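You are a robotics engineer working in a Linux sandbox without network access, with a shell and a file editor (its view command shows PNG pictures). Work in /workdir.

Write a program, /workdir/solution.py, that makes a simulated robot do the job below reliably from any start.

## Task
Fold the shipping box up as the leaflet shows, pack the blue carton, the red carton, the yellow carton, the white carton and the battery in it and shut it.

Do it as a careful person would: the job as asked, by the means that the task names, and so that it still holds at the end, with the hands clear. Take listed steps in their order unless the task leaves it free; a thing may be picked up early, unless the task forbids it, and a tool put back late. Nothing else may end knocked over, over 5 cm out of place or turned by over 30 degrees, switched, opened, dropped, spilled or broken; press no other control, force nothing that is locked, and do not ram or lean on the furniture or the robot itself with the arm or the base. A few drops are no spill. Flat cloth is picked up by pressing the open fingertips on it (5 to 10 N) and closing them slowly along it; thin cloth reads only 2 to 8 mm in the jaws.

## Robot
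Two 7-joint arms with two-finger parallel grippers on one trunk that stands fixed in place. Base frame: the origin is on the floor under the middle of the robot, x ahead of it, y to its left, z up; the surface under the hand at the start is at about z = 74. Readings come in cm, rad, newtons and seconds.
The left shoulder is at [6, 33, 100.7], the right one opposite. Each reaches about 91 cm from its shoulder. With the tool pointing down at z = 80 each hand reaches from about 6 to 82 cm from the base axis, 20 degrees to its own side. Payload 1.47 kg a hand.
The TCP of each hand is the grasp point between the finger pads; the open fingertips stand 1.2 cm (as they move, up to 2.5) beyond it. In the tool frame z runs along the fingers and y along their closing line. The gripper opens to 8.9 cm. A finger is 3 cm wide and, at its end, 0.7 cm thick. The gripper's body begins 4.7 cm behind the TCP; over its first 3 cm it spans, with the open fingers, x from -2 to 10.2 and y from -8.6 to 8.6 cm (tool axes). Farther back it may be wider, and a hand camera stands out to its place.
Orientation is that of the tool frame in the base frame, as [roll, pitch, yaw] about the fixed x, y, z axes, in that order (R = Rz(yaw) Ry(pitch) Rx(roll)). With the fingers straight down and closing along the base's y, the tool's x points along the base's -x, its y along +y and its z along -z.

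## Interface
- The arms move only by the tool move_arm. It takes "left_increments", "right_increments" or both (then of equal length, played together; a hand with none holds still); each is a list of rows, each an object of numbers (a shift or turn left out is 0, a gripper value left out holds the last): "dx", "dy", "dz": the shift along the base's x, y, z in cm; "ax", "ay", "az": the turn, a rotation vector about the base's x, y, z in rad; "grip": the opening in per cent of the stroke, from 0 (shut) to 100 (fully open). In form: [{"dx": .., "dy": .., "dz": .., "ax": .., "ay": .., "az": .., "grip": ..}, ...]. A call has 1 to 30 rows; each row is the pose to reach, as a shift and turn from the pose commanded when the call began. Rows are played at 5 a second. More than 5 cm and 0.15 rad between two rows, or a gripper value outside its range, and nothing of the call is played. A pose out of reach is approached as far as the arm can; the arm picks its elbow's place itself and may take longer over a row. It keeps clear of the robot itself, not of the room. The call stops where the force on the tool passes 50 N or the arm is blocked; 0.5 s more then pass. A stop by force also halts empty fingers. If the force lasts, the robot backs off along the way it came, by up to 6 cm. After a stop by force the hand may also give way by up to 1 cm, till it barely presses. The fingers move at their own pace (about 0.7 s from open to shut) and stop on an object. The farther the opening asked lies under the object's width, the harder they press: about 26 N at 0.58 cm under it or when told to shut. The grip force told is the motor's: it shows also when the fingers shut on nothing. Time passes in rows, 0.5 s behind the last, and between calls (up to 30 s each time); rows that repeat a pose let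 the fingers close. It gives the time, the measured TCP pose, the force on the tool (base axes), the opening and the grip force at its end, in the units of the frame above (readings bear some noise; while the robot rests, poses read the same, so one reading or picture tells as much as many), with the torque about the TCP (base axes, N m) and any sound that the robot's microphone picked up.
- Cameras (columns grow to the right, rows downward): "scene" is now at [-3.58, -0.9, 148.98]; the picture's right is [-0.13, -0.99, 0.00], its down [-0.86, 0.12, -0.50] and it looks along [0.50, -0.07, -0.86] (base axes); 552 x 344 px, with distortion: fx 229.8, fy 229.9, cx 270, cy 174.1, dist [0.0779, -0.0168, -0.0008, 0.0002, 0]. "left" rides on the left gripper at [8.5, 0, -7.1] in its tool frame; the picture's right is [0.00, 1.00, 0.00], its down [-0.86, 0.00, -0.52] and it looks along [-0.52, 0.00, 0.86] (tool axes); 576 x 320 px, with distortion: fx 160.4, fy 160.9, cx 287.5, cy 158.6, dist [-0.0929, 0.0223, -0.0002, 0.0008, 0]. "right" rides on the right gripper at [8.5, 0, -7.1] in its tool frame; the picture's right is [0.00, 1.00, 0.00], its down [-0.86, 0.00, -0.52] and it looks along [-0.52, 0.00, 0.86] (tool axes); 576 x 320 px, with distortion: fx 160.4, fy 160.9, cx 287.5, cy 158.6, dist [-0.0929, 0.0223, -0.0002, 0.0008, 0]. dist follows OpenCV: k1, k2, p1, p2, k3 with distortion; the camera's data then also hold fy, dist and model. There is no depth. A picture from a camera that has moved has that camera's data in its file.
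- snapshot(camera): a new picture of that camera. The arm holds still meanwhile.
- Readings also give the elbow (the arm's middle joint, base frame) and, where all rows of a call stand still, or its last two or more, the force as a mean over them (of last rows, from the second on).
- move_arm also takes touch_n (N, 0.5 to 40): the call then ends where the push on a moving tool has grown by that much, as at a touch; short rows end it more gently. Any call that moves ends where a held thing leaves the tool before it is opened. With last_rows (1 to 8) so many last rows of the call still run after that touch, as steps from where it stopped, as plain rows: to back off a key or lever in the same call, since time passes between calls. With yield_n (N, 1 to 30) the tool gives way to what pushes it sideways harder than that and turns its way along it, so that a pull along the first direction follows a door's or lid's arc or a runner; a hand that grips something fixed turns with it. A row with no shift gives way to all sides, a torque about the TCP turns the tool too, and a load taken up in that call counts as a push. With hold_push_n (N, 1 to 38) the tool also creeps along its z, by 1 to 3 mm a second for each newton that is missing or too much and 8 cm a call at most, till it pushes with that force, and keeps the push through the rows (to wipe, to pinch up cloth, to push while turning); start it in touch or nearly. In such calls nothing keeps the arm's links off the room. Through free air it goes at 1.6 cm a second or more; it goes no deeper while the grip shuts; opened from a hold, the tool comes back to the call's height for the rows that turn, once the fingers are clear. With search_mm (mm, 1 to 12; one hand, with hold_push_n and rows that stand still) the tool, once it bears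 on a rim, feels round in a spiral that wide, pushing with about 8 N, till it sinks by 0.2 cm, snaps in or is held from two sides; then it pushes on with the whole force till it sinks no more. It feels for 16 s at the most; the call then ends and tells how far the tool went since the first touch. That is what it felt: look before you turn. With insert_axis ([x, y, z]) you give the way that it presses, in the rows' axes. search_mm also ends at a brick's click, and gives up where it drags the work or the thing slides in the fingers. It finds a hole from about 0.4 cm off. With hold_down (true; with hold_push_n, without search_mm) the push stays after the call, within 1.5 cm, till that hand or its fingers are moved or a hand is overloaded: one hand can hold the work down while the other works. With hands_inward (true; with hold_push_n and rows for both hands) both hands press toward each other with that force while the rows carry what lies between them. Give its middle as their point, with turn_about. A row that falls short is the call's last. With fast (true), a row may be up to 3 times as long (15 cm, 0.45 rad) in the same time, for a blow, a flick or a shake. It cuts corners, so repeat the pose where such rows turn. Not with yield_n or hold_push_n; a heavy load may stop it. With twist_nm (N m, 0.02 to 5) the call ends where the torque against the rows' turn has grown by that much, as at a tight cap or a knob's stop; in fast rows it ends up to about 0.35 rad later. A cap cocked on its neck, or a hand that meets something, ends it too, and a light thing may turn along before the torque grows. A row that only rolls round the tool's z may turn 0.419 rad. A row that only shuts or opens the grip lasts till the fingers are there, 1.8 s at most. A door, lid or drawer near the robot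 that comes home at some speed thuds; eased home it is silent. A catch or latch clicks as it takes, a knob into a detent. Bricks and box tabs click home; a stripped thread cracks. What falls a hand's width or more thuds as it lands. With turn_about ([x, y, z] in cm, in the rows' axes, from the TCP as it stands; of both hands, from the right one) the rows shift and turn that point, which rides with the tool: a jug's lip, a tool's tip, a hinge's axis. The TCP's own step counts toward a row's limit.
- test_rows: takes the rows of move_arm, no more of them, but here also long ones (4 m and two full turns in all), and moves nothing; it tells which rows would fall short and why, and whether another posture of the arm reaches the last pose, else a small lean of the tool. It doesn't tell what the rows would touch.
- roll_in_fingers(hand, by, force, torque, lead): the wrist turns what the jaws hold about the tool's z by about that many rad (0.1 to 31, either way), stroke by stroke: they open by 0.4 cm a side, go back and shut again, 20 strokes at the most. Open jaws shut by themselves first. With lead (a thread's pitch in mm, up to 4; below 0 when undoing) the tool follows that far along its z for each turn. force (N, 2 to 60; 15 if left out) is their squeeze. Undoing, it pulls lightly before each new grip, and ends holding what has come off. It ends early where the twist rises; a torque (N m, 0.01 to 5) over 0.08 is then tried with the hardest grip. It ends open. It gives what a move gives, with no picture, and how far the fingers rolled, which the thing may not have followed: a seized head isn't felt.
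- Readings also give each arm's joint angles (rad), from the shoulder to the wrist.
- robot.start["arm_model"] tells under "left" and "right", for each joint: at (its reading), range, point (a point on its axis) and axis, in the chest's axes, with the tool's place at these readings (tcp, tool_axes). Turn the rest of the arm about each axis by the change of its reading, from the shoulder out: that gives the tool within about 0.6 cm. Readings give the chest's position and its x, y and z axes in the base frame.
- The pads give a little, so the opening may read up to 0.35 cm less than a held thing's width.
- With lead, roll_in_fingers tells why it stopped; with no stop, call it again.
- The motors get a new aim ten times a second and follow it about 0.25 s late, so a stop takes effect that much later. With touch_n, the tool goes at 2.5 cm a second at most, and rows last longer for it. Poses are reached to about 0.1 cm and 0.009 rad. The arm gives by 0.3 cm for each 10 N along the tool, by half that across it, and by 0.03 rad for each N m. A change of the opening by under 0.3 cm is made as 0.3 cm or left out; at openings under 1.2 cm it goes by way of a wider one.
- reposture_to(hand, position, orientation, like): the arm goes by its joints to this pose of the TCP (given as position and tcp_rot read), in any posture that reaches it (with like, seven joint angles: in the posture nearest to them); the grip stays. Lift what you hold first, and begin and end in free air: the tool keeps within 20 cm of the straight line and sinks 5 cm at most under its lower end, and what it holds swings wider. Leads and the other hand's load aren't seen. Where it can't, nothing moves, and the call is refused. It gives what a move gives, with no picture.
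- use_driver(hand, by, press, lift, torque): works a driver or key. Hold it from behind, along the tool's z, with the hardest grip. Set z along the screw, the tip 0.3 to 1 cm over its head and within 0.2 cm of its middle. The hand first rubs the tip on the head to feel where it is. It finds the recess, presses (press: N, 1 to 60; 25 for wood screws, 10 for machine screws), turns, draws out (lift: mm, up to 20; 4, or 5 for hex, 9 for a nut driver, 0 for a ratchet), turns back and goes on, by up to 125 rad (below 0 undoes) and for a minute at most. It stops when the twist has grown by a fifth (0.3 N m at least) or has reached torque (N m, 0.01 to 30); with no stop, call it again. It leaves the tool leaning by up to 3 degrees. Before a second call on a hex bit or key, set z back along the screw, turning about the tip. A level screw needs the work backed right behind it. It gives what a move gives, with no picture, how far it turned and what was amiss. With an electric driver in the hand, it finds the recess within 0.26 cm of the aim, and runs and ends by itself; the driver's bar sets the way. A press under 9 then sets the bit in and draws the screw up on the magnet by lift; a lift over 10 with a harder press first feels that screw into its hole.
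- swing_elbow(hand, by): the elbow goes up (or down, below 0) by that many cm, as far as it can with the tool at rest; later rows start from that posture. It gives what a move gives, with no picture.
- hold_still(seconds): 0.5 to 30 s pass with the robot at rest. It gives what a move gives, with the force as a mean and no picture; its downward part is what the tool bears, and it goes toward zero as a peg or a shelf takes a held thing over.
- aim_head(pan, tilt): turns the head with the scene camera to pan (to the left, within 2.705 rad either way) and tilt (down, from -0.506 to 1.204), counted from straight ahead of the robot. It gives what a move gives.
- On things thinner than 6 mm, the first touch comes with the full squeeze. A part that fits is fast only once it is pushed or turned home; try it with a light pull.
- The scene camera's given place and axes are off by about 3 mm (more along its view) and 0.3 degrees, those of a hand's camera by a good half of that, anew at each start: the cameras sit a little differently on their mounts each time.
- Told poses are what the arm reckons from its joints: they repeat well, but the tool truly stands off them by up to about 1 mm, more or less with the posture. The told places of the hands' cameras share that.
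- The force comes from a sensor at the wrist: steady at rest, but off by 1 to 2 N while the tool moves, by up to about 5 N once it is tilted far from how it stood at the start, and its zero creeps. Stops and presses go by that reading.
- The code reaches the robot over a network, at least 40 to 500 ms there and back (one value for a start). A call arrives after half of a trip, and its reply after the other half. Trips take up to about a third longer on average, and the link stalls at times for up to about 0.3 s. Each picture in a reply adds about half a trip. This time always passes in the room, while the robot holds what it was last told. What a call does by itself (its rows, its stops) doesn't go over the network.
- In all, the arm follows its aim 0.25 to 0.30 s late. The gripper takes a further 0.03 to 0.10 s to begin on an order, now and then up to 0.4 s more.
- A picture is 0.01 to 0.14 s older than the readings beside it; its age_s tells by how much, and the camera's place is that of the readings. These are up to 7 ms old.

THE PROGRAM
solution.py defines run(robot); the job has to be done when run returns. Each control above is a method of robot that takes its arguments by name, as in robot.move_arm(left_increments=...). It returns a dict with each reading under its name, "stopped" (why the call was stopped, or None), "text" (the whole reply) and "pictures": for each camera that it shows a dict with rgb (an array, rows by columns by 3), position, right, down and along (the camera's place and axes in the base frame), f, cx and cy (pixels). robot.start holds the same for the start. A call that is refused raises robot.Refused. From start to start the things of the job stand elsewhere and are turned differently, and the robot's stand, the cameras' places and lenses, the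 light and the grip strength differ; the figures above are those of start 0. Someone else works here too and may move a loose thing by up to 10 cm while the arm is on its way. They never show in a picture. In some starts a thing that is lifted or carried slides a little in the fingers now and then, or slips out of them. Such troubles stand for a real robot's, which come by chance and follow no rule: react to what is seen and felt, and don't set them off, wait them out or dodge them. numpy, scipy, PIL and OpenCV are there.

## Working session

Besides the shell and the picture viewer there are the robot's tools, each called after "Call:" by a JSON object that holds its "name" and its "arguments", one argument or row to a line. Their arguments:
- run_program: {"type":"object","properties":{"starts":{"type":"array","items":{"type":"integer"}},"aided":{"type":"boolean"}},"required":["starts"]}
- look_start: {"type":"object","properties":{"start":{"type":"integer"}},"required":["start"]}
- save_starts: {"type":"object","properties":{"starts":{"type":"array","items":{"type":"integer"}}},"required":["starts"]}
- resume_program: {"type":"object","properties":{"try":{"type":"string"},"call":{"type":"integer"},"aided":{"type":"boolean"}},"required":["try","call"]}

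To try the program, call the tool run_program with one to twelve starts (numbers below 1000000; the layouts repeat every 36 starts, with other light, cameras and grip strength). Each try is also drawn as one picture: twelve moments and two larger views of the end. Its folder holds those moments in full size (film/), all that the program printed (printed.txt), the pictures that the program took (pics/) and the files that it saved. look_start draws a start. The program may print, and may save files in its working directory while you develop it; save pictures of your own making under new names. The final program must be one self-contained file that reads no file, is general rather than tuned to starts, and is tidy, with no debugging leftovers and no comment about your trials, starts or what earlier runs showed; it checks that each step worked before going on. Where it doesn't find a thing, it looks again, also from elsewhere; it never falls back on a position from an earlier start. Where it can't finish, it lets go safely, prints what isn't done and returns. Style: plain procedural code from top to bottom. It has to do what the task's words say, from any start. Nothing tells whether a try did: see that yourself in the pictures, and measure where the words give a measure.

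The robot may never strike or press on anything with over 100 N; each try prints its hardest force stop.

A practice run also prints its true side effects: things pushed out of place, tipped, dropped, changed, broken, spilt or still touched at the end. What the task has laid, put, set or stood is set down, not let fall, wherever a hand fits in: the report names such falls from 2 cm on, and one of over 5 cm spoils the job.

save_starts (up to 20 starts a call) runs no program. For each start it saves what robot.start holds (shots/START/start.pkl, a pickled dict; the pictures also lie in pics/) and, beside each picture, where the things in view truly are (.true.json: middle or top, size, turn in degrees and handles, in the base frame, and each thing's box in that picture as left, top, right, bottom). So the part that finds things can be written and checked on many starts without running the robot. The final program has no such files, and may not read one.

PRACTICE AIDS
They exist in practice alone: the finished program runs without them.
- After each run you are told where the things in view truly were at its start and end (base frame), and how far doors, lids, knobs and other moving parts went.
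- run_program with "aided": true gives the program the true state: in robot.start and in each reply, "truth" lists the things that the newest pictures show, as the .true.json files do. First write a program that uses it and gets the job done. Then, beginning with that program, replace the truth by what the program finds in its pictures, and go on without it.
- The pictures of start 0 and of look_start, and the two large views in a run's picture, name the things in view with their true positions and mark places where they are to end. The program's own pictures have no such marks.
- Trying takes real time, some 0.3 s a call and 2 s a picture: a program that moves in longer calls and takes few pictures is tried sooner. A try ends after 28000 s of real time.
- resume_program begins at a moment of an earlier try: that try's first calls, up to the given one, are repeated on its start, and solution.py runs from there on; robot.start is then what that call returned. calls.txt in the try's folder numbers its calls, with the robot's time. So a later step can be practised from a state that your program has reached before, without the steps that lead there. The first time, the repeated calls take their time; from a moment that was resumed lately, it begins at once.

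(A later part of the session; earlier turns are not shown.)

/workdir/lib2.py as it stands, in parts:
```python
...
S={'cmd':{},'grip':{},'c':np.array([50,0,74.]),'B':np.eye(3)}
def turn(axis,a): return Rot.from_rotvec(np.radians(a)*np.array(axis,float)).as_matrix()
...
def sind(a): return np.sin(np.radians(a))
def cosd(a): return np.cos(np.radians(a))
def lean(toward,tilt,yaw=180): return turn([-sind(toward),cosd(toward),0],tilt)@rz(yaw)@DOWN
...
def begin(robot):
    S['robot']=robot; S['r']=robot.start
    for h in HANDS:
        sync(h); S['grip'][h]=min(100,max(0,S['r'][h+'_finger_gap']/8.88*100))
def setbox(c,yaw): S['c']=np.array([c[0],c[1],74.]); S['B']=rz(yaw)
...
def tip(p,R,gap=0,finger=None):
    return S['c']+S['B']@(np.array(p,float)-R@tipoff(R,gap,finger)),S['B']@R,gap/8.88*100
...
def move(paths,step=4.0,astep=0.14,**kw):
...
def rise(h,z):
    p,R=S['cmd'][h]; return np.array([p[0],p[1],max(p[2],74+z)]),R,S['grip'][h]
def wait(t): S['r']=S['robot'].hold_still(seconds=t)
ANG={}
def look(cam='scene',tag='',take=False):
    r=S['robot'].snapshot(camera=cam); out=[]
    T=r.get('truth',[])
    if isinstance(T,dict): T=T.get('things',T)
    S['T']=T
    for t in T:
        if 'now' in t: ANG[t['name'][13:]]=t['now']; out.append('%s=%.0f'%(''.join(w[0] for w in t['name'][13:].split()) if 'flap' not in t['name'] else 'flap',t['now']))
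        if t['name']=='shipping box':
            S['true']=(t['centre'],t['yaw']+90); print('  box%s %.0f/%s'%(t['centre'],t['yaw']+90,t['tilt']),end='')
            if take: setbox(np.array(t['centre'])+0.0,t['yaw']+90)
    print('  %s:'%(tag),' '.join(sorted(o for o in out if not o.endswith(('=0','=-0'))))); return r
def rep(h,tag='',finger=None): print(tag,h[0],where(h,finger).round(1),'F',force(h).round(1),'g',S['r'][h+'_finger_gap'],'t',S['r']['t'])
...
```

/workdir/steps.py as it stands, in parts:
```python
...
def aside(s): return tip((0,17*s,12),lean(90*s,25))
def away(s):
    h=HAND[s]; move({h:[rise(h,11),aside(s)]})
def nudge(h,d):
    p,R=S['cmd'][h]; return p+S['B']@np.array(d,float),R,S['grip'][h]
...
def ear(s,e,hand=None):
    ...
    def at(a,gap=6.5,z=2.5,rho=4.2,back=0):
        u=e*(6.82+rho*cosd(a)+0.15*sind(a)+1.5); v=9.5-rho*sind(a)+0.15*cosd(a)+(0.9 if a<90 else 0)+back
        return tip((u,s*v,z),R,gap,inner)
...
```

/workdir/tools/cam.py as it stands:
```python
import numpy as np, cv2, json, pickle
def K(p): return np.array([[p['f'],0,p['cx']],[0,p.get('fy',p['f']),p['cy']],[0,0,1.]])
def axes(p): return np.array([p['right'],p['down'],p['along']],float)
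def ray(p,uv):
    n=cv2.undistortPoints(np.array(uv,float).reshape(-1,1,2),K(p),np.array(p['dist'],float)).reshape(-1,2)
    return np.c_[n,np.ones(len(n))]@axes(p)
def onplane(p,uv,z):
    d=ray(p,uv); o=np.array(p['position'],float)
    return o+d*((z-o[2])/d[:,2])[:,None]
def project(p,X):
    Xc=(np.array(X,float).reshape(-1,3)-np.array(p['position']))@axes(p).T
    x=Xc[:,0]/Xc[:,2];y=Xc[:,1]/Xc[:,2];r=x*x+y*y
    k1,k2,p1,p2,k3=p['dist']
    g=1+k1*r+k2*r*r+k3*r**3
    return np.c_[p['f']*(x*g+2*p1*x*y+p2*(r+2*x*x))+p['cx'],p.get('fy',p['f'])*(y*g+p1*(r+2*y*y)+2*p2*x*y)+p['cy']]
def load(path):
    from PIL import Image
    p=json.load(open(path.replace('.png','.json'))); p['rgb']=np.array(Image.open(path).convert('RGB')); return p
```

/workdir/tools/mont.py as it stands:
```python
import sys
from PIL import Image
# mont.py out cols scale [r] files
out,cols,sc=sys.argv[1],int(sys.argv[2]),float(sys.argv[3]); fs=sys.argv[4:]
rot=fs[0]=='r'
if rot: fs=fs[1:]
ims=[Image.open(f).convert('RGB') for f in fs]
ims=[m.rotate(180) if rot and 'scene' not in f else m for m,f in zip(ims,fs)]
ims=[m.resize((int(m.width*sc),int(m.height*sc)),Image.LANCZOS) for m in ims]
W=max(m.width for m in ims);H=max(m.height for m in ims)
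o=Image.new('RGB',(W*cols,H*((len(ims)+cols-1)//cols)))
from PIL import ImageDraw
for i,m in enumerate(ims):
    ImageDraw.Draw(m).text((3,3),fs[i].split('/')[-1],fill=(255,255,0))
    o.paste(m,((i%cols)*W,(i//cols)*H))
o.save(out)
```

```bash
cd /workdir && cat > tools/rect.py <<'E'
import sys; sys.path.insert(0,'/workdir/tools')
from cam import *
from PIL import Image
def rect(f,c,yaw,ur,vr,z=74.3,sc=80,grid=1):
    p=load(f); a=np.radians(yaw);B=np.array([[np.cos(a),-np.sin(a),0],[np.sin(a),np.cos(a),0],[0,0,1]])
    U,V=np.meshgrid(np.arange(ur[1]*sc,ur[0]*sc,-1)/sc,np.arange(vr[1]*sc,vr[0]*sc,-1)/sc,indexing='ij')
    P=np.array([c[0],c[1],z])+np.stack([U,V,0*U],-1)@B.T
    uv=project(p,P.reshape(-1,3)).reshape(U.shape+(2,)).astype(np.float32)
    im=cv2.remap(p['rgb'],uv[...,0],uv[...,1],cv2.INTER_CUBIC)
    for k in np.arange(np.ceil(ur[0]),ur[1],grid):
        y=int((ur[1]-k)*sc); cv2.line(im,(0,y),(25,y),(255,255,255),1); cv2.putText(im,'%g'%k,(28,y+4),0,0.45,(255,255,255))
    for k in np.arange(np.ceil(vr[0]),vr[1],grid):
        x=int((vr[1]-k)*sc); cv2.line(im,(x,0),(x,15),(255,255,255),1); cv2.putText(im,'%g'%k,(x-8,30),0,0.45,(255,255,255))
    return im
E
python3 - <<'E'
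import sys; sys.path.insert(0,'tools')
from rect import *
a=rect('runs/026_start26/pics/102_right.png',(43.65,-6.55),-5.5,(-14,-4),(-11,1))
b=rect('runs/026_start26/pics/098_right.png',(43.65,-6.55),-5.5,(-14,-4),(-11,1))
Image.fromarray(np.hstack([a,b])).save('view/a.png')
E
```

```text
(no output)
```

View /workdir/view/a.png

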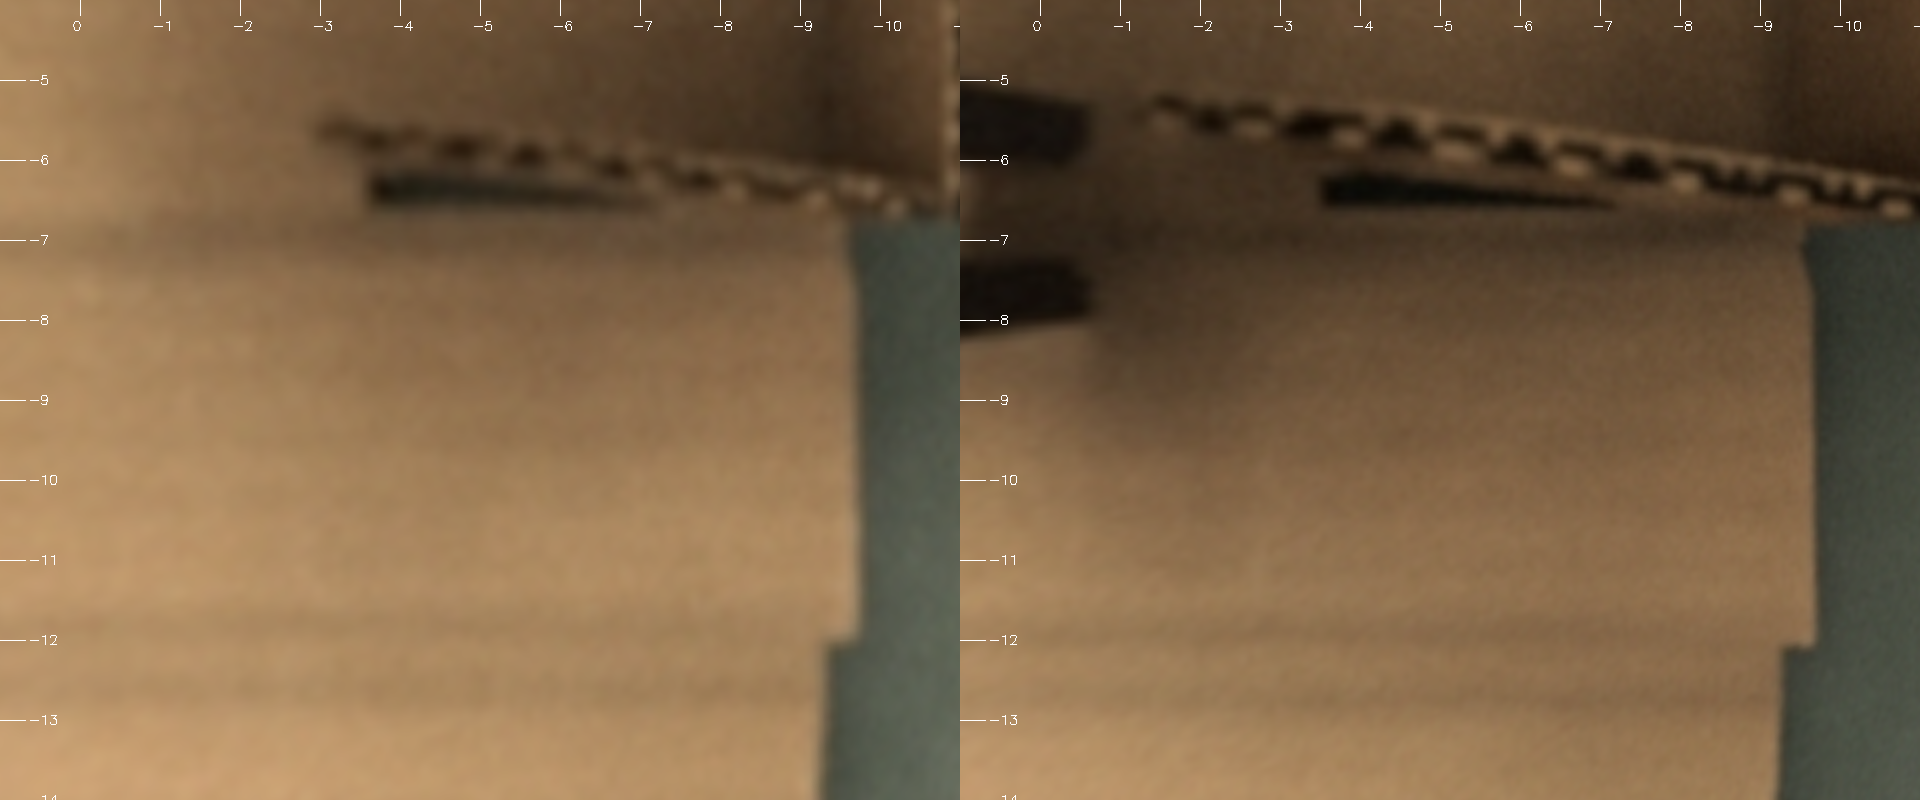

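```bash
cd /workdir && sed -i "s/out.append('%s=%.0f'/out.append('%s=%.1f'/; s/not o.endswith(('=0','=-0'))/abs(float(o.split('=')[1]))>2/" lib2.py && cat lib2.py steps.py > solution.py; cat >> solution.py <<'E'
def run(robot):
  try:
    begin(robot); setbox((43.7,-6.3),-5.5); S['grip']['right']=0
    s=-1
    h=HAND[s]; o=HAND[-s]; R=lean(-90*s,35); v=-6.5*s
    p,Q=S['cmd'][o]
    move({o:[(p,Q,35),(p+Z*8,Q,35),tip((-3,v*1.3,10),R),tip((-6.6,v,8),R),tip((-6.6,v,6),R)]}); rep(o,'over')
    for z in (5,4.6,4.2,3.9):
        move({o:[tip((-6.6,v,z+0.2),R),tip((-6.6,v,z),R)]}); rep(o,'press'); look(h)
    p,Q=S['cmd'][h]
    for d in (0.4,0.8):
        move({h:[(p-Z*d,Q,0)]*2}); rep(h,'down'); rep(o); look(h)
    move({h:[(p-Z*0.8,Q,14)]*2}); rep(o,'eased'); rep(h); look(h)
    move({h:[(p-Z*0.8,Q,0)]*2}); rep(o,'shut'); rep(h); look(h)
    move({h:[(p-Z*1.2,Q,0)]*2}); rep(o,'down'); rep(h); look(h)
    move({h:[(p,Q,35)]*2+[(p+Z*8,Q,35)]}); look(h)
    move({o:tip((-6.6,v*1.3,10),R)}); look(h,'rest',True)
  except SystemExit: pass
E
```

```text
(no output)
```

Call:
{"name": "resume_program", "arguments": {
  "try": "031_start26",
  "call": 79,
  "aided": true
}}

```text
start 26: the program ran to its end; ended at 201 s after 23 calls; force stops 0; side effects: none; picture: runs/033_start26/film.png
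truly, at the start (base frame, cm): shipping box middle [42.8, -6.5, 74.1], turned -95.0 degrees; carton middle [63.1, -27.7, 75.0], turned 95.0 degrees; shipping box inside top [42.9, -6.5, 74.3], turned -95.0 degrees; carton middle [39.1, 17.5, 75.0], turned 117.0 degrees; carton middle [50.7, -27.2, 74.9], turned -70.0 degrees; carton middle [50.8, 23.1, 75.0], turned -21.0 degrees; battery middle [65.8, 28.1, 74.8], turned -55.0 degrees; polish bottle middle [39.2, 32.0, 78.4], turned -90.0 degrees; shipping box right back ear middle [51.3, -18.9, 74.1], turned to 0.0 degrees (shut 90.0, open 0.0); duster middle [54.8, 36.1, 76.0], its own corners [[48.4, 43.3, 76.8], [53.5, 35.3, 74.1], [51.8, 30.9, 75.9], [60.0, 44.0, 74.1]], 26% lying open; shipping box right lid wing middle [60.7, -18.6, 74.1], turned to 0.0 degrees (shut 90.0, open 0.0); oil bottle middle [39.2, 38.5, 77.8], turned -90.0 degrees; shipping box left side middle [43.8, 5.0, 74.1], turned to 0.0 degrees (shut 90.0, open 0.0); shipping box left back ear middle [53.3, 4.1, 74.1], turned to 0.0 degrees (shut 90.0, open 0.0); shipping box right side middle [41.8, -18.1, 74.1], turned to 0.0 degrees (shut 90.0, open 0.0); pick tin middle [32.2, 35.5, 75.4], turned -90.0 degrees
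truly, at the end (base frame, cm): shipping box middle [43.5, -6.1, 74.2], turned -96.0 degrees; carton middle [63.1, -27.7, 75.0], turned 95.0 degrees; shipping box inside top [43.7, -6.1, 74.3], turned -96.0 degrees; carton middle [39.1, 17.5, 75.0], turned 117.0 degrees; carton middle [50.7, -27.2, 74.9], turned -70.0 degrees; carton middle [50.8, 23.1, 75.0], turned -21.0 degrees; shipping box wall top middle [36.7, -5.4, 78.9], turned to 93.3 degrees (shut 90.0, open 0.0); shipping box front wall middle [36.4, -5.4, 76.6], turned to 89.4 degrees (shut 90.0, open 0.0); shipping box inner wall middle [37.1, -5.5, 76.6], turned to 85.8 degrees (shut 90.0, open 0.0); shipping box left front ear middle [37.3, 0.7, 76.5], turned to 89.6 degrees (shut 90.0, open 0.0); shipping box left side middle [44.4, 3.0, 76.6], turned to 91.0 degrees (shut 90.0, open 0.0); shipping box right side middle [42.6, -15.2, 76.6], turned to 89.7 degrees (shut 90.0, open 0.0); shipping box left back ear middle [53.9, 2.0, 76.6], turned to -1.0 degrees (shut 90.0, open 0.0); shipping box back wall middle [53.1, -7.1, 74.2], turned to -0.2 degrees (shut 90.0, open 0.0); shipping box right back ear middle [52.1, -16.2, 76.6], turned to -1.2 degrees (shut 90.0, open 0.0); shipping box lid middle [62.1, -8.0, 74.1], turned to 0.2 degrees (shut 90.0, open 0.0)
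truly, parts that move: shipping box right back ear turns from 90 (shut) to 0 (open) degrees: 0 at the start, -1.2 to 0 on the way, -1.2 at the end; shipping box right lid wing turns from 90 (shut) to 0 (open) degrees: 0 at the start, 0 to 0 on the way, 0 at the end; shipping box left side turns from 90 (shut) to 0 (open) degrees: 0 at the start, 0 to 91.8 on the way, 91 at the end; shipping box left back ear turns from 90 (shut) to 0 (open) degrees: 0 at the start, -1 to 0 on the way, -1 at the end; shipping box right side turns from 90 (shut) to 0 (open) degrees: 0 at the start, 0 to 89.7 on the way, 89.7 at the end; shipping box wall top turns from 90 (shut) to 0 (open) degrees: 69.7 at the start, 69.6 to 93.8 on the way, 93.3 at the end; shipping box inner wall turns from 90 (shut) to 0 (open) degrees: 110.3 at the start, 85.8 to 110.5 on the way, 85.8 at the end; shipping box front wall turns from 90 (shut) to 0 (open) degrees: 90 at the start, 89.4 to 90.5 on the way, 89.4 at the end
over l [-6.7  6.5  6. ] F [ 0.6 -0.4  1. ] g 0.0 t 178.9
press l [-6.7  6.4  5.4] F [-2.6  2.2  9. ] g 0.0 t 180.2
  box[43.7, -6.3, 74.1] -5/0  : fw=90.0 iw=110.5 lfe=89.6 ls=91.8 rfe=89.6 rs=88.3 wt=69.6
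press l [-6.7  6.4  5.4] F [-6.1  3.7 18.1] g 0.0 t 182.0
  box[43.7, -6.4, 74.1] -5/0  : fw=90.0 iw=110.4 lfe=89.6 ls=91.8 rfe=89.6 rs=88.3 wt=69.6
press l [-6.6  6.4  5.4] F [-9.7  5.6 28.2] g 0.0 t 183.9
  box[43.7, -6.4, 74.1] -5/0  : fw=90.0 iw=109.8 lfe=89.6 ls=91.8 rfe=89.6 rs=88.4 wt=70.3
   NOTE heard: click, click
press l [-6.5  6.4  5.2] F [-10.1   6.1  32.8] g 0.0 t 185.7
  box[43.7, -6.4, 74.1] -6/0  : fw=90.5 iw=98.8 lfe=90.0 ls=91.1 rfe=90.0 rs=88.9 wt=81.7
down r [-6.8 -1.6  1.5] F [ 0.4 -0.3  9.3] g 0.96 t 187.4
 l [-6.5  6.4  5.2] F [-8.4  4.9 30.7] g 0.0 t 187.4
  box[43.7, -6.4, 74.1] -6/0  : fw=90.5 iw=96.4 lfe=90.0 ls=91.1 rfe=90.0 rs=89.0 wt=84.2
down r [-6.8 -1.5  1.5] F [-3.8 -5.5 21.8] g 0.96 t 189.2
 l [-6.5  6.4  5.1] F [-7.1  4.5 28.6] g 0.0 t 189.2
  box[43.7, -6.5, 74.1] -6/0  : fw=90.5 iw=90.9 lfe=90.0 ls=91.1 rfe=90.0 rs=89.2 wt=89.7
   SHORT right [ 0.05 -0.01  0.7 ]
eased l [-6.4  6.4  5.1] F [-6.9  4.3 28.8] g 0.0 t 191.9
 r [-6.8 -1.5  1.5] F [ 0.1  0.1 -0.3] g 1.25 t 191.9
  box[43.8, -6.5, 74.1] -6/0  : fw=90.5 iw=88.8 lfe=90.9 ls=91.1 rfe=90.1 rs=89.3 wt=90.4
shut l [-6.4  6.4  5.1] F [-5.8  4.  27.8] g 0.0 t 193.9
 r [-6.7 -1.5  1.1] F [-4.6 -6.1 27.3] g 0.96 t 193.9
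  box[43.8, -6.5, 74.2] -6/0  : fw=90.5 iw=87.9 lfe=89.9 ls=91.1 rfe=90.0 rs=89.6 wt=92.7
down l [-6.4  6.4  5.1] F [-5.7  4.  27.4] g 0.0 t 195.7
 r [-6.7 -1.4  0.7] F [-4.6 -4.7 28.1] g 0.96 t 195.7
  box[43.8, -6.5, 74.2] -6/0  : fw=90.4 iw=86.8 lfe=89.8 ls=91.1 rfe=89.8 rs=89.7 wt=93.8
   SHORT right [-0.16  0.02 -0.74]
  box[43.9, -6.5, 74.1] -6/0  : fw=90.5 iw=86.7 lfe=90.0 ls=91.0 rs=89.7 wt=93.8
  box[43.5, -6.1, 74.2] -6/0  rest: fw=89.4 iw=85.8 lfe=89.6 ls=91.0 rs=89.7 wt=93.3
```

```bash
cd /workdir && tail -n 3 runs/033_start26/calls.txt; python3 - <<'E'
s=open('steps.py').read()
s=s.replace("v=9.5-rho*sind(a)","v=(9.5 if e<0 else 9.2)-rho*sind(a)")
s+='''def grip_front(s,v=3.5):
    h=HAND[s]; R=lean(0,0,180+90*s)
    move({h:[rise(h,11),tip((-6.8,v*s,9),R,3),tip((-6.8,v*s,1.6),R,3),tip((-6.8,v*s,1.5),R,0),tip((-6.8,v*s,1.5),R,0),tip((-6.8,v*s,1.2),R,0)]}); rep(h,'grip front')
def leave(s):
    h=HAND[s]; p,R=S['cmd'][h]
    move({h:[(p+Z*0.2,R,35),(p+Z*0.2,R,35),(p+Z*8,R,35),aside(s)]})
def back(s):
    h=HAND[s]; o=HAND[-s]; p0,R0=S['cmd'][o]; piv=S['c']+S['B']@np.array([-7.3,0,0]); ax=S['B'][:,1]
    def tilted(t): T=turn(ax,-t); return piv+T@(p0-piv),T@R0,0
    R=lean(90*s,50); r=11.3
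    def at(a): return tip((8.75+r*cosd(a),10.3*s,0.15+r*sind(a)-3.5),R)
    move({h:[rise(h,11),tip((17.5,19*s,9),R),tip((17.5,18*s,3),R)],o:[tilted(0),tilted(10),tilted(20)]}); look(h,'tilted')
    move({h:at(34)},step=2.5); rep(h,'under'); look(h)
    move({h:[at(a) for a in (34,36,40,45)],o:[tilted(t) for t in (15,10,5,0)]}); rep(h,'down'); rep(o); look(h)
    move({h:[at(a) for a in np.linspace(50,100,9)]}); wait(4); rep(h,'up'); rep(o); look(h)
    move({h:[at(a) for a in np.linspace(90,42,6)]+[tip((17.5,18*s,5),R),tip((14,20*s,14),R)]}); look(h,'rest',True)
'''
open('steps.py','w').write(s)
E
cat lib2.py steps.py > solution.py; cat >> solution.py <<'E'
def run(robot):
  try:
    begin(robot); look('right','',True)
    away(1); grip_front(-1); ear(1,1); away(1); leave(-1)
    grip_front(1); ear(-1,1); back(-1); look('scene')
  except SystemExit: pass
E
```

```text
100 198.7 s snapshot
101 200.3 s move_arm
102 200.7 s snapshot
```

Call:
{"name": "resume_program", "arguments": {
  "try": "033_start26",
  "call": 102,
  "aided": true
}}

```text
start 26: the program ran to its end; ended at 268 s after 28 calls; force stops 0; side effects: order box front is still touched; order box inner is still touched; picture: runs/034_start26/film.png
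truly, at the start (base frame, cm): shipping box middle [42.8, -6.5, 74.1], turned -95.0 degrees; carton middle [63.1, -27.7, 75.0], turned 95.0 degrees; shipping box inside top [42.9, -6.5, 74.3], turned -95.0 degrees; carton middle [39.1, 17.5, 75.0], turned 117.0 degrees; carton middle [50.7, -27.2, 74.9], turned -70.0 degrees; carton middle [50.8, 23.1, 75.0], turned -21.0 degrees; battery middle [65.8, 28.1, 74.8], turned -55.0 degrees; polish bottle middle [39.2, 32.0, 78.4], turned -90.0 degrees; shipping box right back ear middle [51.3, -18.9, 74.1], turned to 0.0 degrees (shut 90.0, open 0.0); duster middle [54.8, 36.1, 76.0], its own corners [[48.4, 43.3, 76.8], [53.5, 35.3, 74.1], [51.8, 30.9, 75.9], [60.0, 44.0, 74.1]], 26% lying open; shipping box right lid wing middle [60.7, -18.6, 74.1], turned to 0.0 degrees (shut 90.0, open 0.0); oil bottle middle [39.2, 38.5, 77.8], turned -90.0 degrees; shipping box left side middle [43.8, 5.0, 74.1], turned to 0.0 degrees (shut 90.0, open 0.0); shipping box left back ear middle [53.3, 4.1, 74.1], turned to 0.0 degrees (shut 90.0, open 0.0); shipping box right side middle [41.8, -18.1, 74.1], turned to 0.0 degrees (shut 90.0, open 0.0); pick tin middle [32.2, 35.5, 75.4], turned -90.0 degrees
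truly, at the end (base frame, cm): shipping box middle [43.9, -6.2, 74.2], turned -96.0 degrees; carton middle [63.1, -27.7, 75.0], turned 95.0 degrees; shipping box inside top [44.1, -6.2, 74.3], turned -96.0 degrees; carton middle [39.1, 17.5, 75.0], turned 117.0 degrees; carton middle [50.7, -27.2, 74.9], turned -70.0 degrees; carton middle [50.8, 23.1, 75.0], turned -21.0 degrees; battery middle [65.8, 28.1, 74.8], turned -55.0 degrees; shipping box wall top middle [37.1, -5.5, 78.9], turned to 91.5 degrees (shut 90.0, open 0.0); shipping box front wall middle [36.8, -5.4, 76.6], turned to 89.5 degrees (shut 90.0, open 0.0); shipping box inner wall middle [37.4, -5.5, 76.6], turned to 89.1 degrees (shut 90.0, open 0.0); shipping box left side middle [44.9, 2.9, 76.6], turned to 91.2 degrees (shut 90.0, open 0.0); shipping box left back ear middle [51.1, -0.5, 76.5], turned to 96.6 degrees (shut 90.0, open 0.0); shipping box right side middle [43.0, -15.2, 76.6], turned to 90.8 degrees (shut 90.0, open 0.0); shipping box right lid wing middle [59.4, -18.3, 81.1], turned to 11.1 degrees (shut 90.0, open 0.0); shipping box back wall middle [52.8, -7.1, 75.8], turned to 42.2 degrees (shut 90.0, open 0.0); shipping box right back ear middle [49.8, -13.2, 76.5], turned to 96.2 degrees (shut 90.0, open 0.0)
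truly, parts that move: shipping box right back ear turns from 90 (shut) to 0 (open) degrees: 0 at the start, -1.2 to 165.9 on the way, 96.2 at the end; shipping box right lid wing turns from 90 (shut) to 0 (open) degrees: 0 at the start, 0 to 24.4 on the way, 11.1 at the end; shipping box left side turns from 90 (shut) to 0 (open) degrees: 0 at the start, 0 to 91.8 on the way, 91.2 at the end; shipping box left back ear turns from 90 (shut) to 0 (open) degrees: 0 at the start, -1 to 165.1 on the way, 96.6 at the end; shipping box right side turns from 90 (shut) to 0 (open) degrees: 0 at the start, 0 to 91.6 on the way, 90.8 at the end; shipping box wall top turns from 90 (shut) to 0 (open) degrees: 69.7 at the start, 69.6 to 93.8 on the way, 91.5 at the end; shipping box inner wall turns from 90 (shut) to 0 (open) degrees: 110.3 at the start, 85.8 to 110.5 on the way, 89.1 at the end; shipping box front wall turns from 90 (shut) to 0 (open) degrees: 90 at the start, 89.4 to 90.5 on the way, 89.5 at the end
  box[43.5, -6.1, 74.2] -6/0  : fw=89.4 iw=85.8 lfe=89.6 ls=91.0 rs=89.7 wt=93.3
grip front r [-6.7 -3.5  1.5] F [-3.2 -3.2 12.8] g 0.96 t 207.4
pinched l [1.6 7.5 2.5] F [-0.2  0.1 -0.2] g 1.73 t 218.3
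  box[43.6, -6.1, 74.2] -6/0  : fw=90.0 iw=87.5 lbe=165.1 lfe=89.6 ls=91.6 rs=89.7 wt=93.1
  box[43.7, -6.1, 74.2] -6/0  rest: fw=89.8 iw=87.5 lbe=96.7 ls=91.3 rs=89.7 wt=93.1
grip front l [-6.8  3.5  1.5] F [-1.9  2.2  7.2] g 0.96 t 233.7
pinched r [ 1.6 -7.7  2.5] F [-0.5  0.3 -0.2] g 1.76 t 243.8
  box[43.9, -6.2, 74.2] -6/0  : fw=89.5 iw=89.0 lbe=96.5 ls=91.3 rbe=165.8 rfe=89.6 rs=91.6 wt=91.6
  box[44.0, -6.2, 74.2] -6/0  rest: fw=89.5 iw=89.0 lbe=96.5 ls=91.3 rbe=96.3 rs=90.9 wt=91.6
  box[43.6, -6.3, 76.6] -6/20  tilted: fw=89.5 iw=89.0 lbe=96.5 ls=91.3 rbe=96.2 rs=90.8 wt=91.6
under r [ 18.2 -10.4   2.9] F [ 0.3 -0.7 -0.2] g 0.0 t 252.4
  box[43.6, -6.2, 76.6] -6/20  : fw=89.5 iw=89.0 lbe=96.5 ls=91.3 rbe=96.2 rs=90.8 wt=91.6
down r [ 16.8 -10.4   4.6] F [ 0.6 -1.  -2.1] g 0.0 t 254.8
 l [-6.9  3.4  1.5] F [-0.8  1.3  7. ] g 0.96 t 254.8
  box[44.1, -6.2, 74.5] -6/2  : fw=90.5 iw=89.0 l=8.6 lbe=96.5 ls=91.2 rbe=96.1 rlw=5.9 rs=90.8 wt=91.6
up r [  8.  -11.2   8.2] F [15.7 -8.1  0.8] g 0.0 t 262.9
 l [-7.7  3.6  1.5] F [-12.9   7.   13. ] g 1.09 t 262.9
  box[42.9, -6.5, 74.3] -10/1  : fw=90.5 iw=89.0 l=-31.9 lbe=112.1 ls=91.2 rbe=112.1 rlw=24.4 rs=90.8 wt=91.5
  box[43.9, -6.2, 74.1] -6/0  rest: bw=42.3 fw=89.5 iw=89.1 lbe=96.6 ls=91.2 rbe=96.2 rlw=11.1 rs=90.8 wt=91.5
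  box[43.9, -6.2, 74.2] -6/0  : bw=42.2 fw=89.5 iw=89.1 lbe=96.6 ls=91.2 rbe=96.2 rlw=11.1 rs=90.8 wt=91.5
```

```bash
cd /workdir && python3 tools/mont.py view/a.png 3 1.0 r $(ls runs/034_start26/pics/*.png | tail -6) $(ls runs/034_start26/film/*.png | sed -n '7,12p'); ls runs/034_start26/film/; tail -n 14 runs/034_start26/calls.txt
```

```text
00_174s.png
01_184s.png
02_194s.png
03_194s.png
04_207s.png
05_218s.png
06_234s.png
07_246s.png
08_263s.png
09_263s.png
10_268s.png
11_268s.png
117 246.4 s move_arm
118 246.8 s snapshot
119 250.1 s move_arm
120 250.5 s snapshot
121 252.4 s move_arm
122 252.8 s snapshot
123 254.8 s move_arm
124 255.2 s snapshot
125 258.1 s move_arm
126 262.9 s hold_still
127 263.3 s snapshot
128 266.6 s move_arm
129 266.9 s snapshot
130 267.5 s snapshot
```

View /workdir/view/a.png

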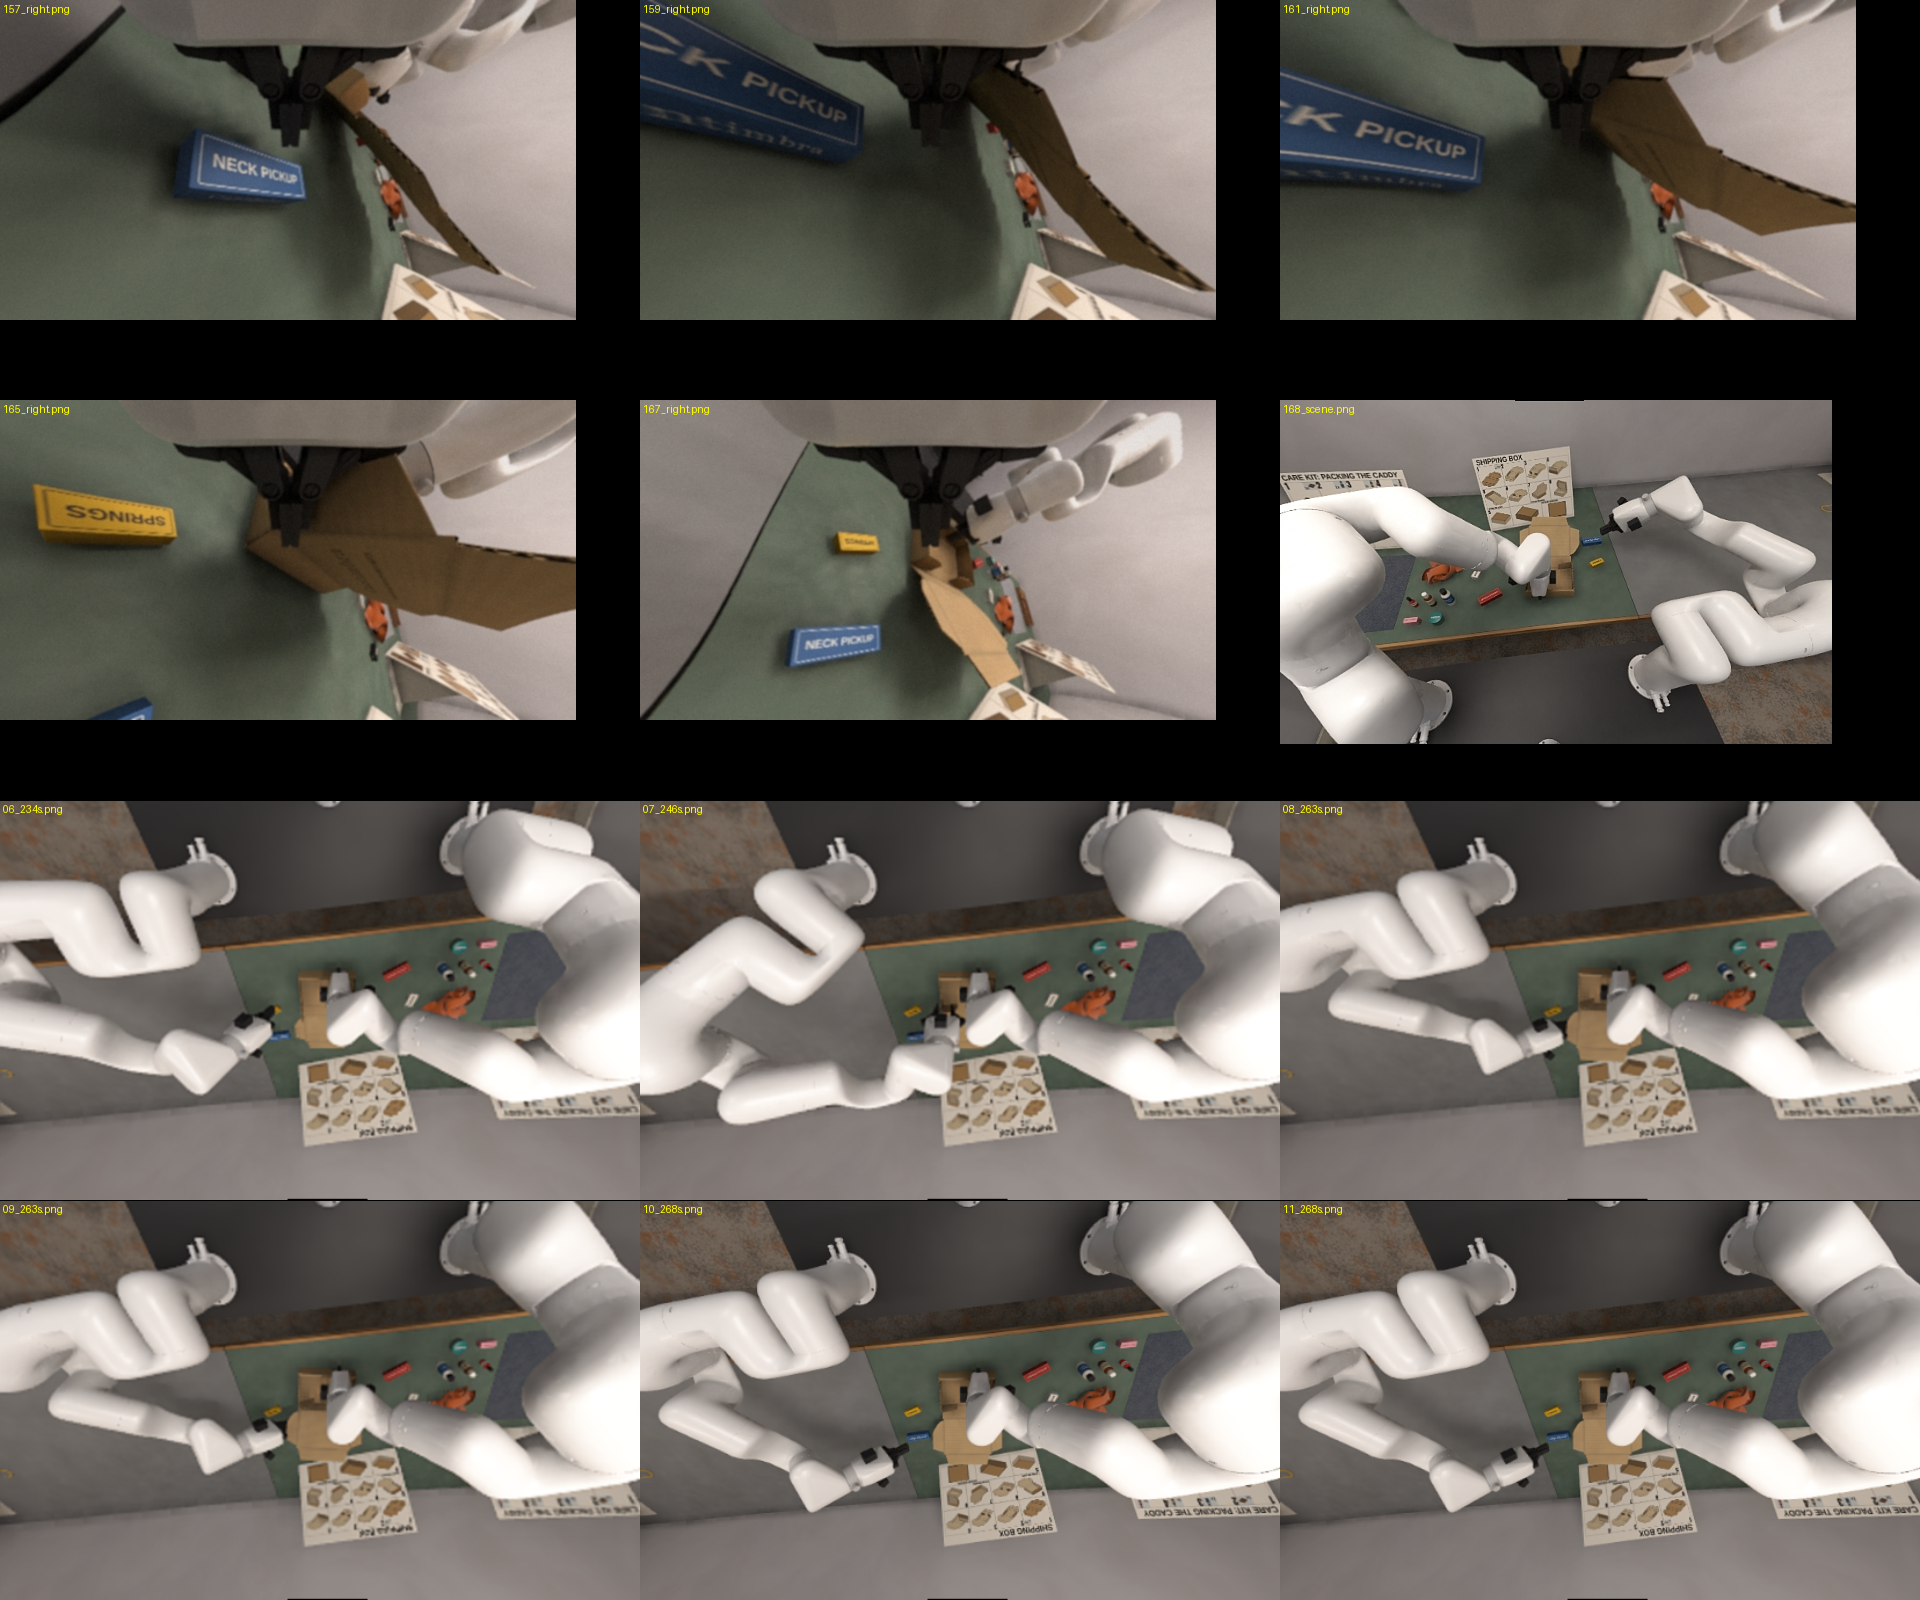

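```bash
cd /workdir && python3 tools/mont.py view/a.png 2 1.65 runs/034_start26/pics/161_right.png runs/034_start26/pics/165_right.png runs/034_start26/film/08_263s.png runs/034_start26/film/10_268s.png; cat runs/034_start26/pics/165_right.json | head -40; ls runs/034_start26/
```

```text
{"position": [57.89, -26.67, 88.65], "right": [-0.0626, -0.6379, -0.7675], "down": [-0.9152, -0.2702, 0.2992], "along": [-0.3983, 0.7212, -0.5669], "f": 160.4, "cx": 287.5, "cy": 158.6, "fy": 160.9, "dist": [-0.0929, 0.0223, -0.0002, 0.0008, 0], "model": "radial", "age_s": 0.027}calls.txt
film
film.png
pics
printed.txt
solution.py
```

View /workdir/view/a.png

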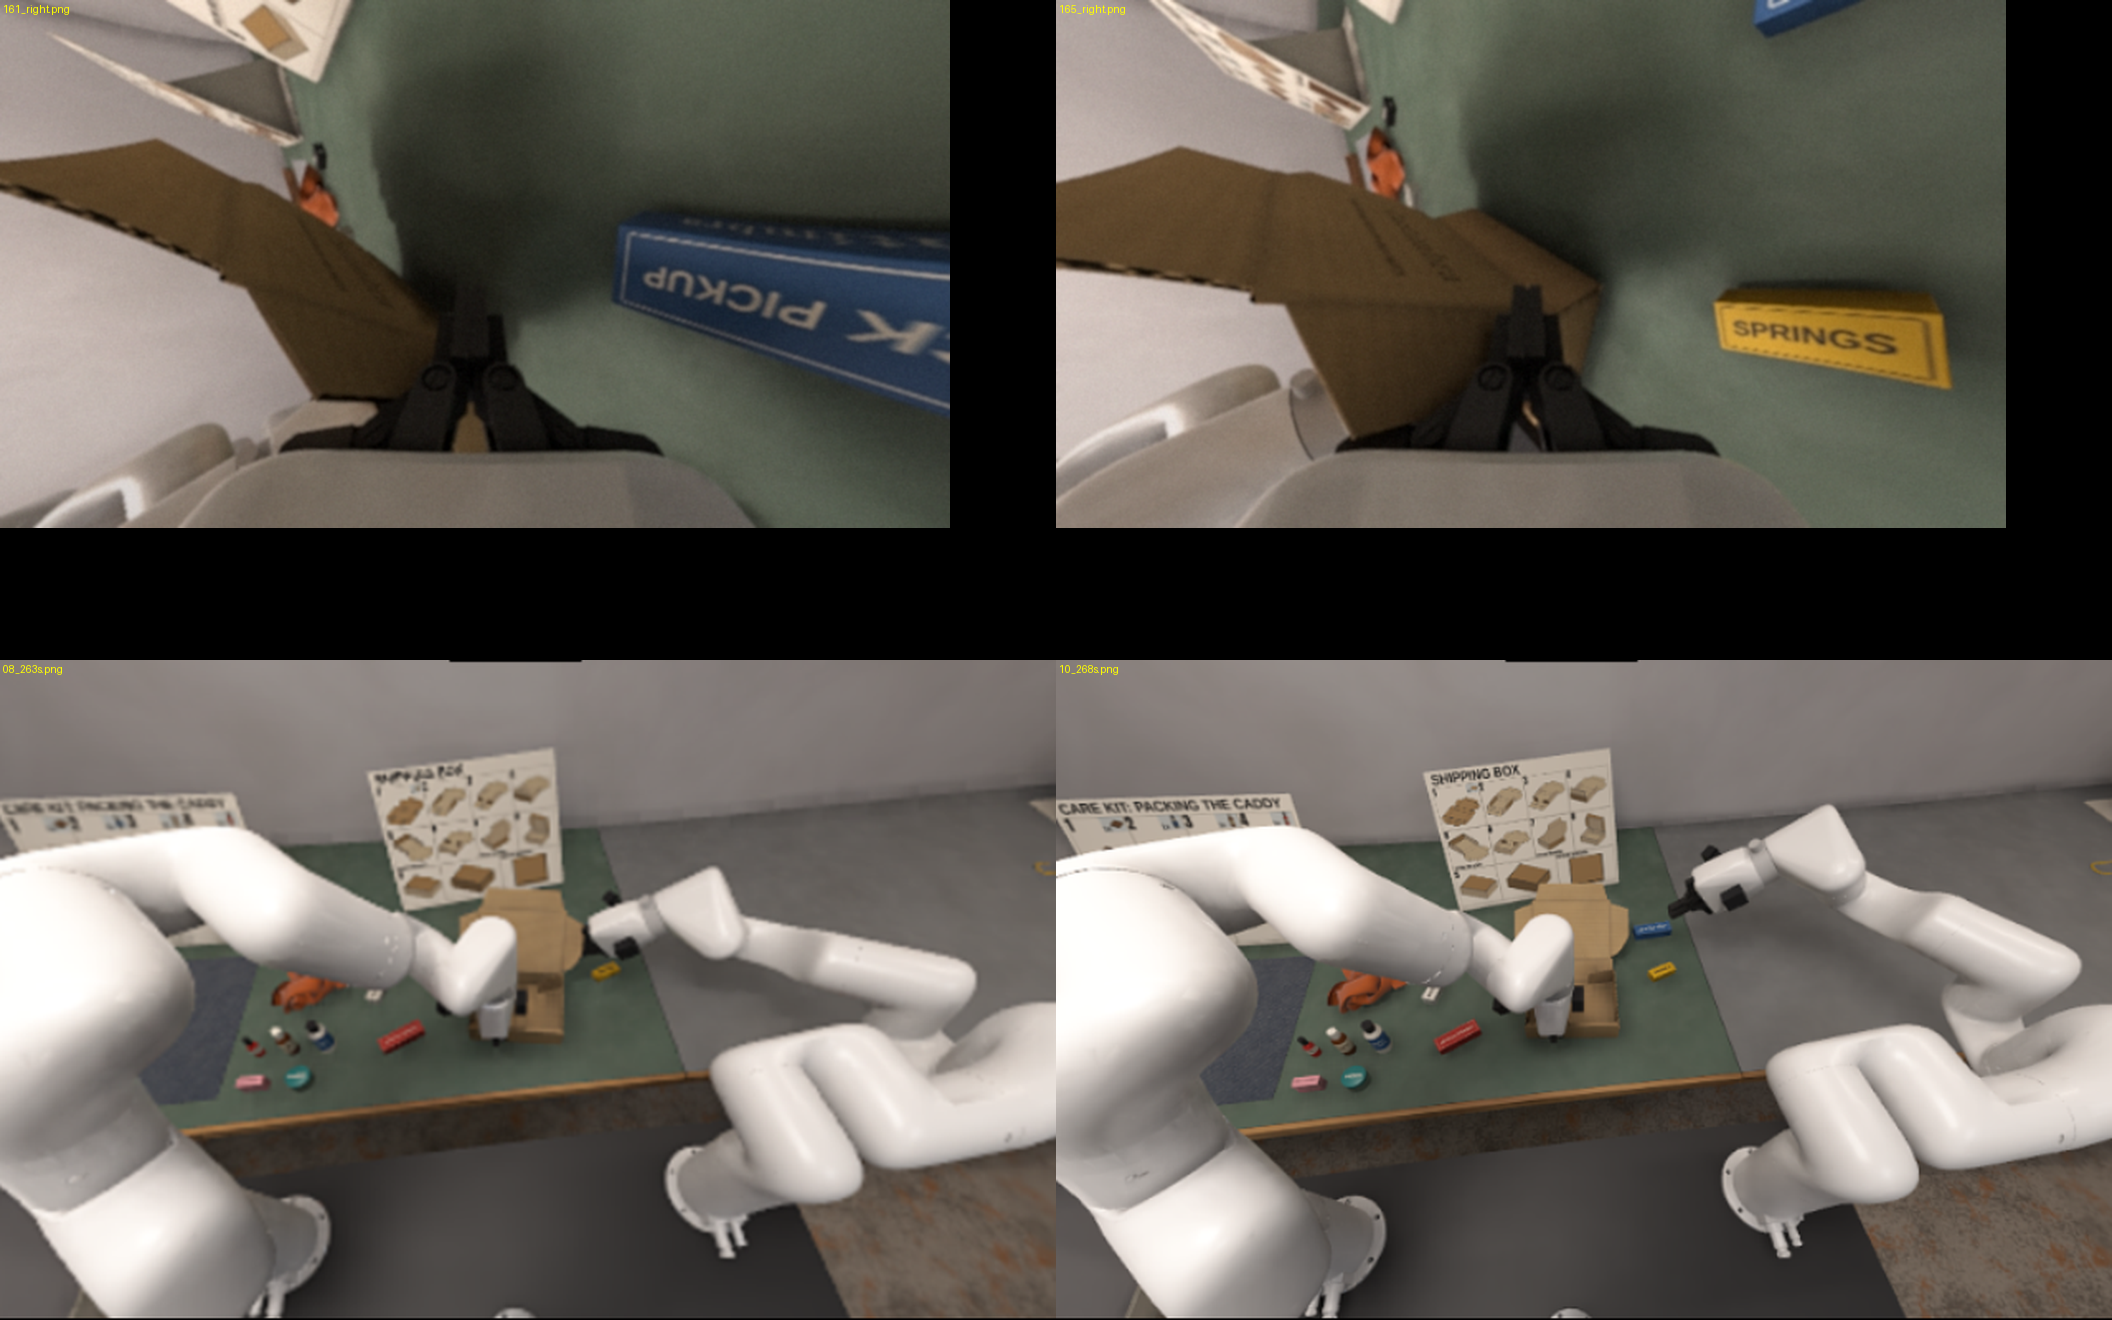

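```bash
cd /workdir && python3 - <<'E'
s=open('steps.py').read()
i=s.index("def back(s):")
s=s[:i]+'''def back(s):
    h=HAND[s]; o=HAND[-s]; p0,R0=S['cmd'][o]; piv=S['c']+S['B']@np.array([-7.3,0,0]); ax=S['B'][:,1]
    def tilted(t): T=turn(ax,-t); return piv+T@(p0-piv),T@R0,0
    R=lean(90*s,50); r=11.3
    def at(a):
        t=np.interp(a,[36,60],[50,72])
        return tip((8.75+r*cosd(a),10.5*s,0.15+r*sind(a)-2.3/np.tan(np.radians(t))-1.1/sind(t)),lean(90*s,t))
    move({h:[rise(h,11),tip((17.5,19*s,9),R),tip((17.5,18*s,3.2),R)],o:[tilted(0),tilted(10),tilted(20)]})
    move({h:at(34)},step=2.5)
    move({h:[at(a) for a in (34,36,40,45)],o:[tilted(t) for t in (15,10,5,0)]}); rep(h,'down'); rep(o)
    move({h:[at(a) for a in np.linspace(50,97,9)]}); wait(4); rep(h,'up'); rep(o); look('scene')
    move({h:[at(a) for a in np.linspace(90,50,5)]+[tip((17,19*s,9),lean(90*s,65))]}); look('scene','rest',True)
V=np.array([0,1.,0])
def elev(a): return np.array([cosd(a),0,sind(a)])
def inplane(out,along,g):
    z=-(cosd(g)*out+sind(g)*along); x=sind(g)*out-cosd(g)*along
    return np.array([x,np.cross(z,x),z]).T
def hinge2(a): return np.array([7.15,0,0.15])+4.8*elev(a)
def flap(s,a=54,top=108):
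    h=HAND[s]; C=hinge2(a)+13.3*elev(a); g=30
    def at(f,gap=0,back=0):
        R=inplane(s*V,elev(a+f),g); return tip(C+5.2*s*V+2.1*elev(a+f)-back*R[:,2],R,gap)
    move({h:[at(0,6,10),at(0,6),at(0,0.8),at(0),at(0)]}); rep(h,'flap grip'); look('scene')
    move({h:[at(f) for f in np.arange(7.5,top+1,7.5)]}); wait(2); rep(h,'flap'); look('scene')
    move({h:[at(90),at(75),at(62),at(62,3),at(62,3,7)]}); look('scene','rest',True)
def wing(s,a=54,top=92):
    h=HAND[s]; e=elev(a); n=elev(a+90); C=hinge2(a)+8.76*s*V; g=48
    def at(w,gap=0,back=0):
        out=s*V*cosd(w)+n*sind(w); R=inplane(out,e,g); return tip(C+2*out+8.8*e-back*R[:,2],R,gap)
    move({h:[at(0,6,9),at(0,6),at(0,0.8),at(0),at(0)]}); rep(h,'wing grip'); look('scene')
    move({h:[at(w) for w in np.arange(7.5,top+1,7.5)]}); rep(h,'wing'); look('scene')
    move({h:[at(70),at(52),at(52,3),at(52,3,6)]}); look('scene','half')
    R=inplane(s*V,e,g)
    def push(w,y,gap): return tip(C+w*s*V+8.8*e+y*n,R,gap,n)
    move({h:[push(6,2.3,5),push(3.5,2.3,5)]+[push(w,2.5,4) for w in (2.5,1.5,0.5)]+[push(-0.7,2.5,3.2),push(-1.5,2.3,2.7),push(-2,1.7,2),push(-2.1,1.0,1.2)]},step=2); wait(3); rep(h,'pinch'); look('scene')
    move({h:[push(-2,2.5,3.5),push(0,3,4),push(3,3,5),push(7,3,5)]},step=2.5); look('scene','rest',True)
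'''
open('steps.py','w').write(s)
E
cat lib2.py steps.py > solution.py; cat >> solution.py <<'E'
def run(robot):
  try:
    begin(robot); setbox((44.0,-6.2),-5.7); S['cmd']['left']=nudge('left',(0,0,0))[:2]; S['grip']['left']=0
    back(-1); a=ANG.get('back wall',54); flap(-1,a); wing(-1,a)
    move({'right':tip((8,-24,22),lean(-90,25,90))}); leave(1); grip_front(-1); look('scene')
    move({'left':tip((10,24,22),lean(90,25,270))}); wing(1,a)
  except SystemExit: pass
E
```

```text
(no output)
```

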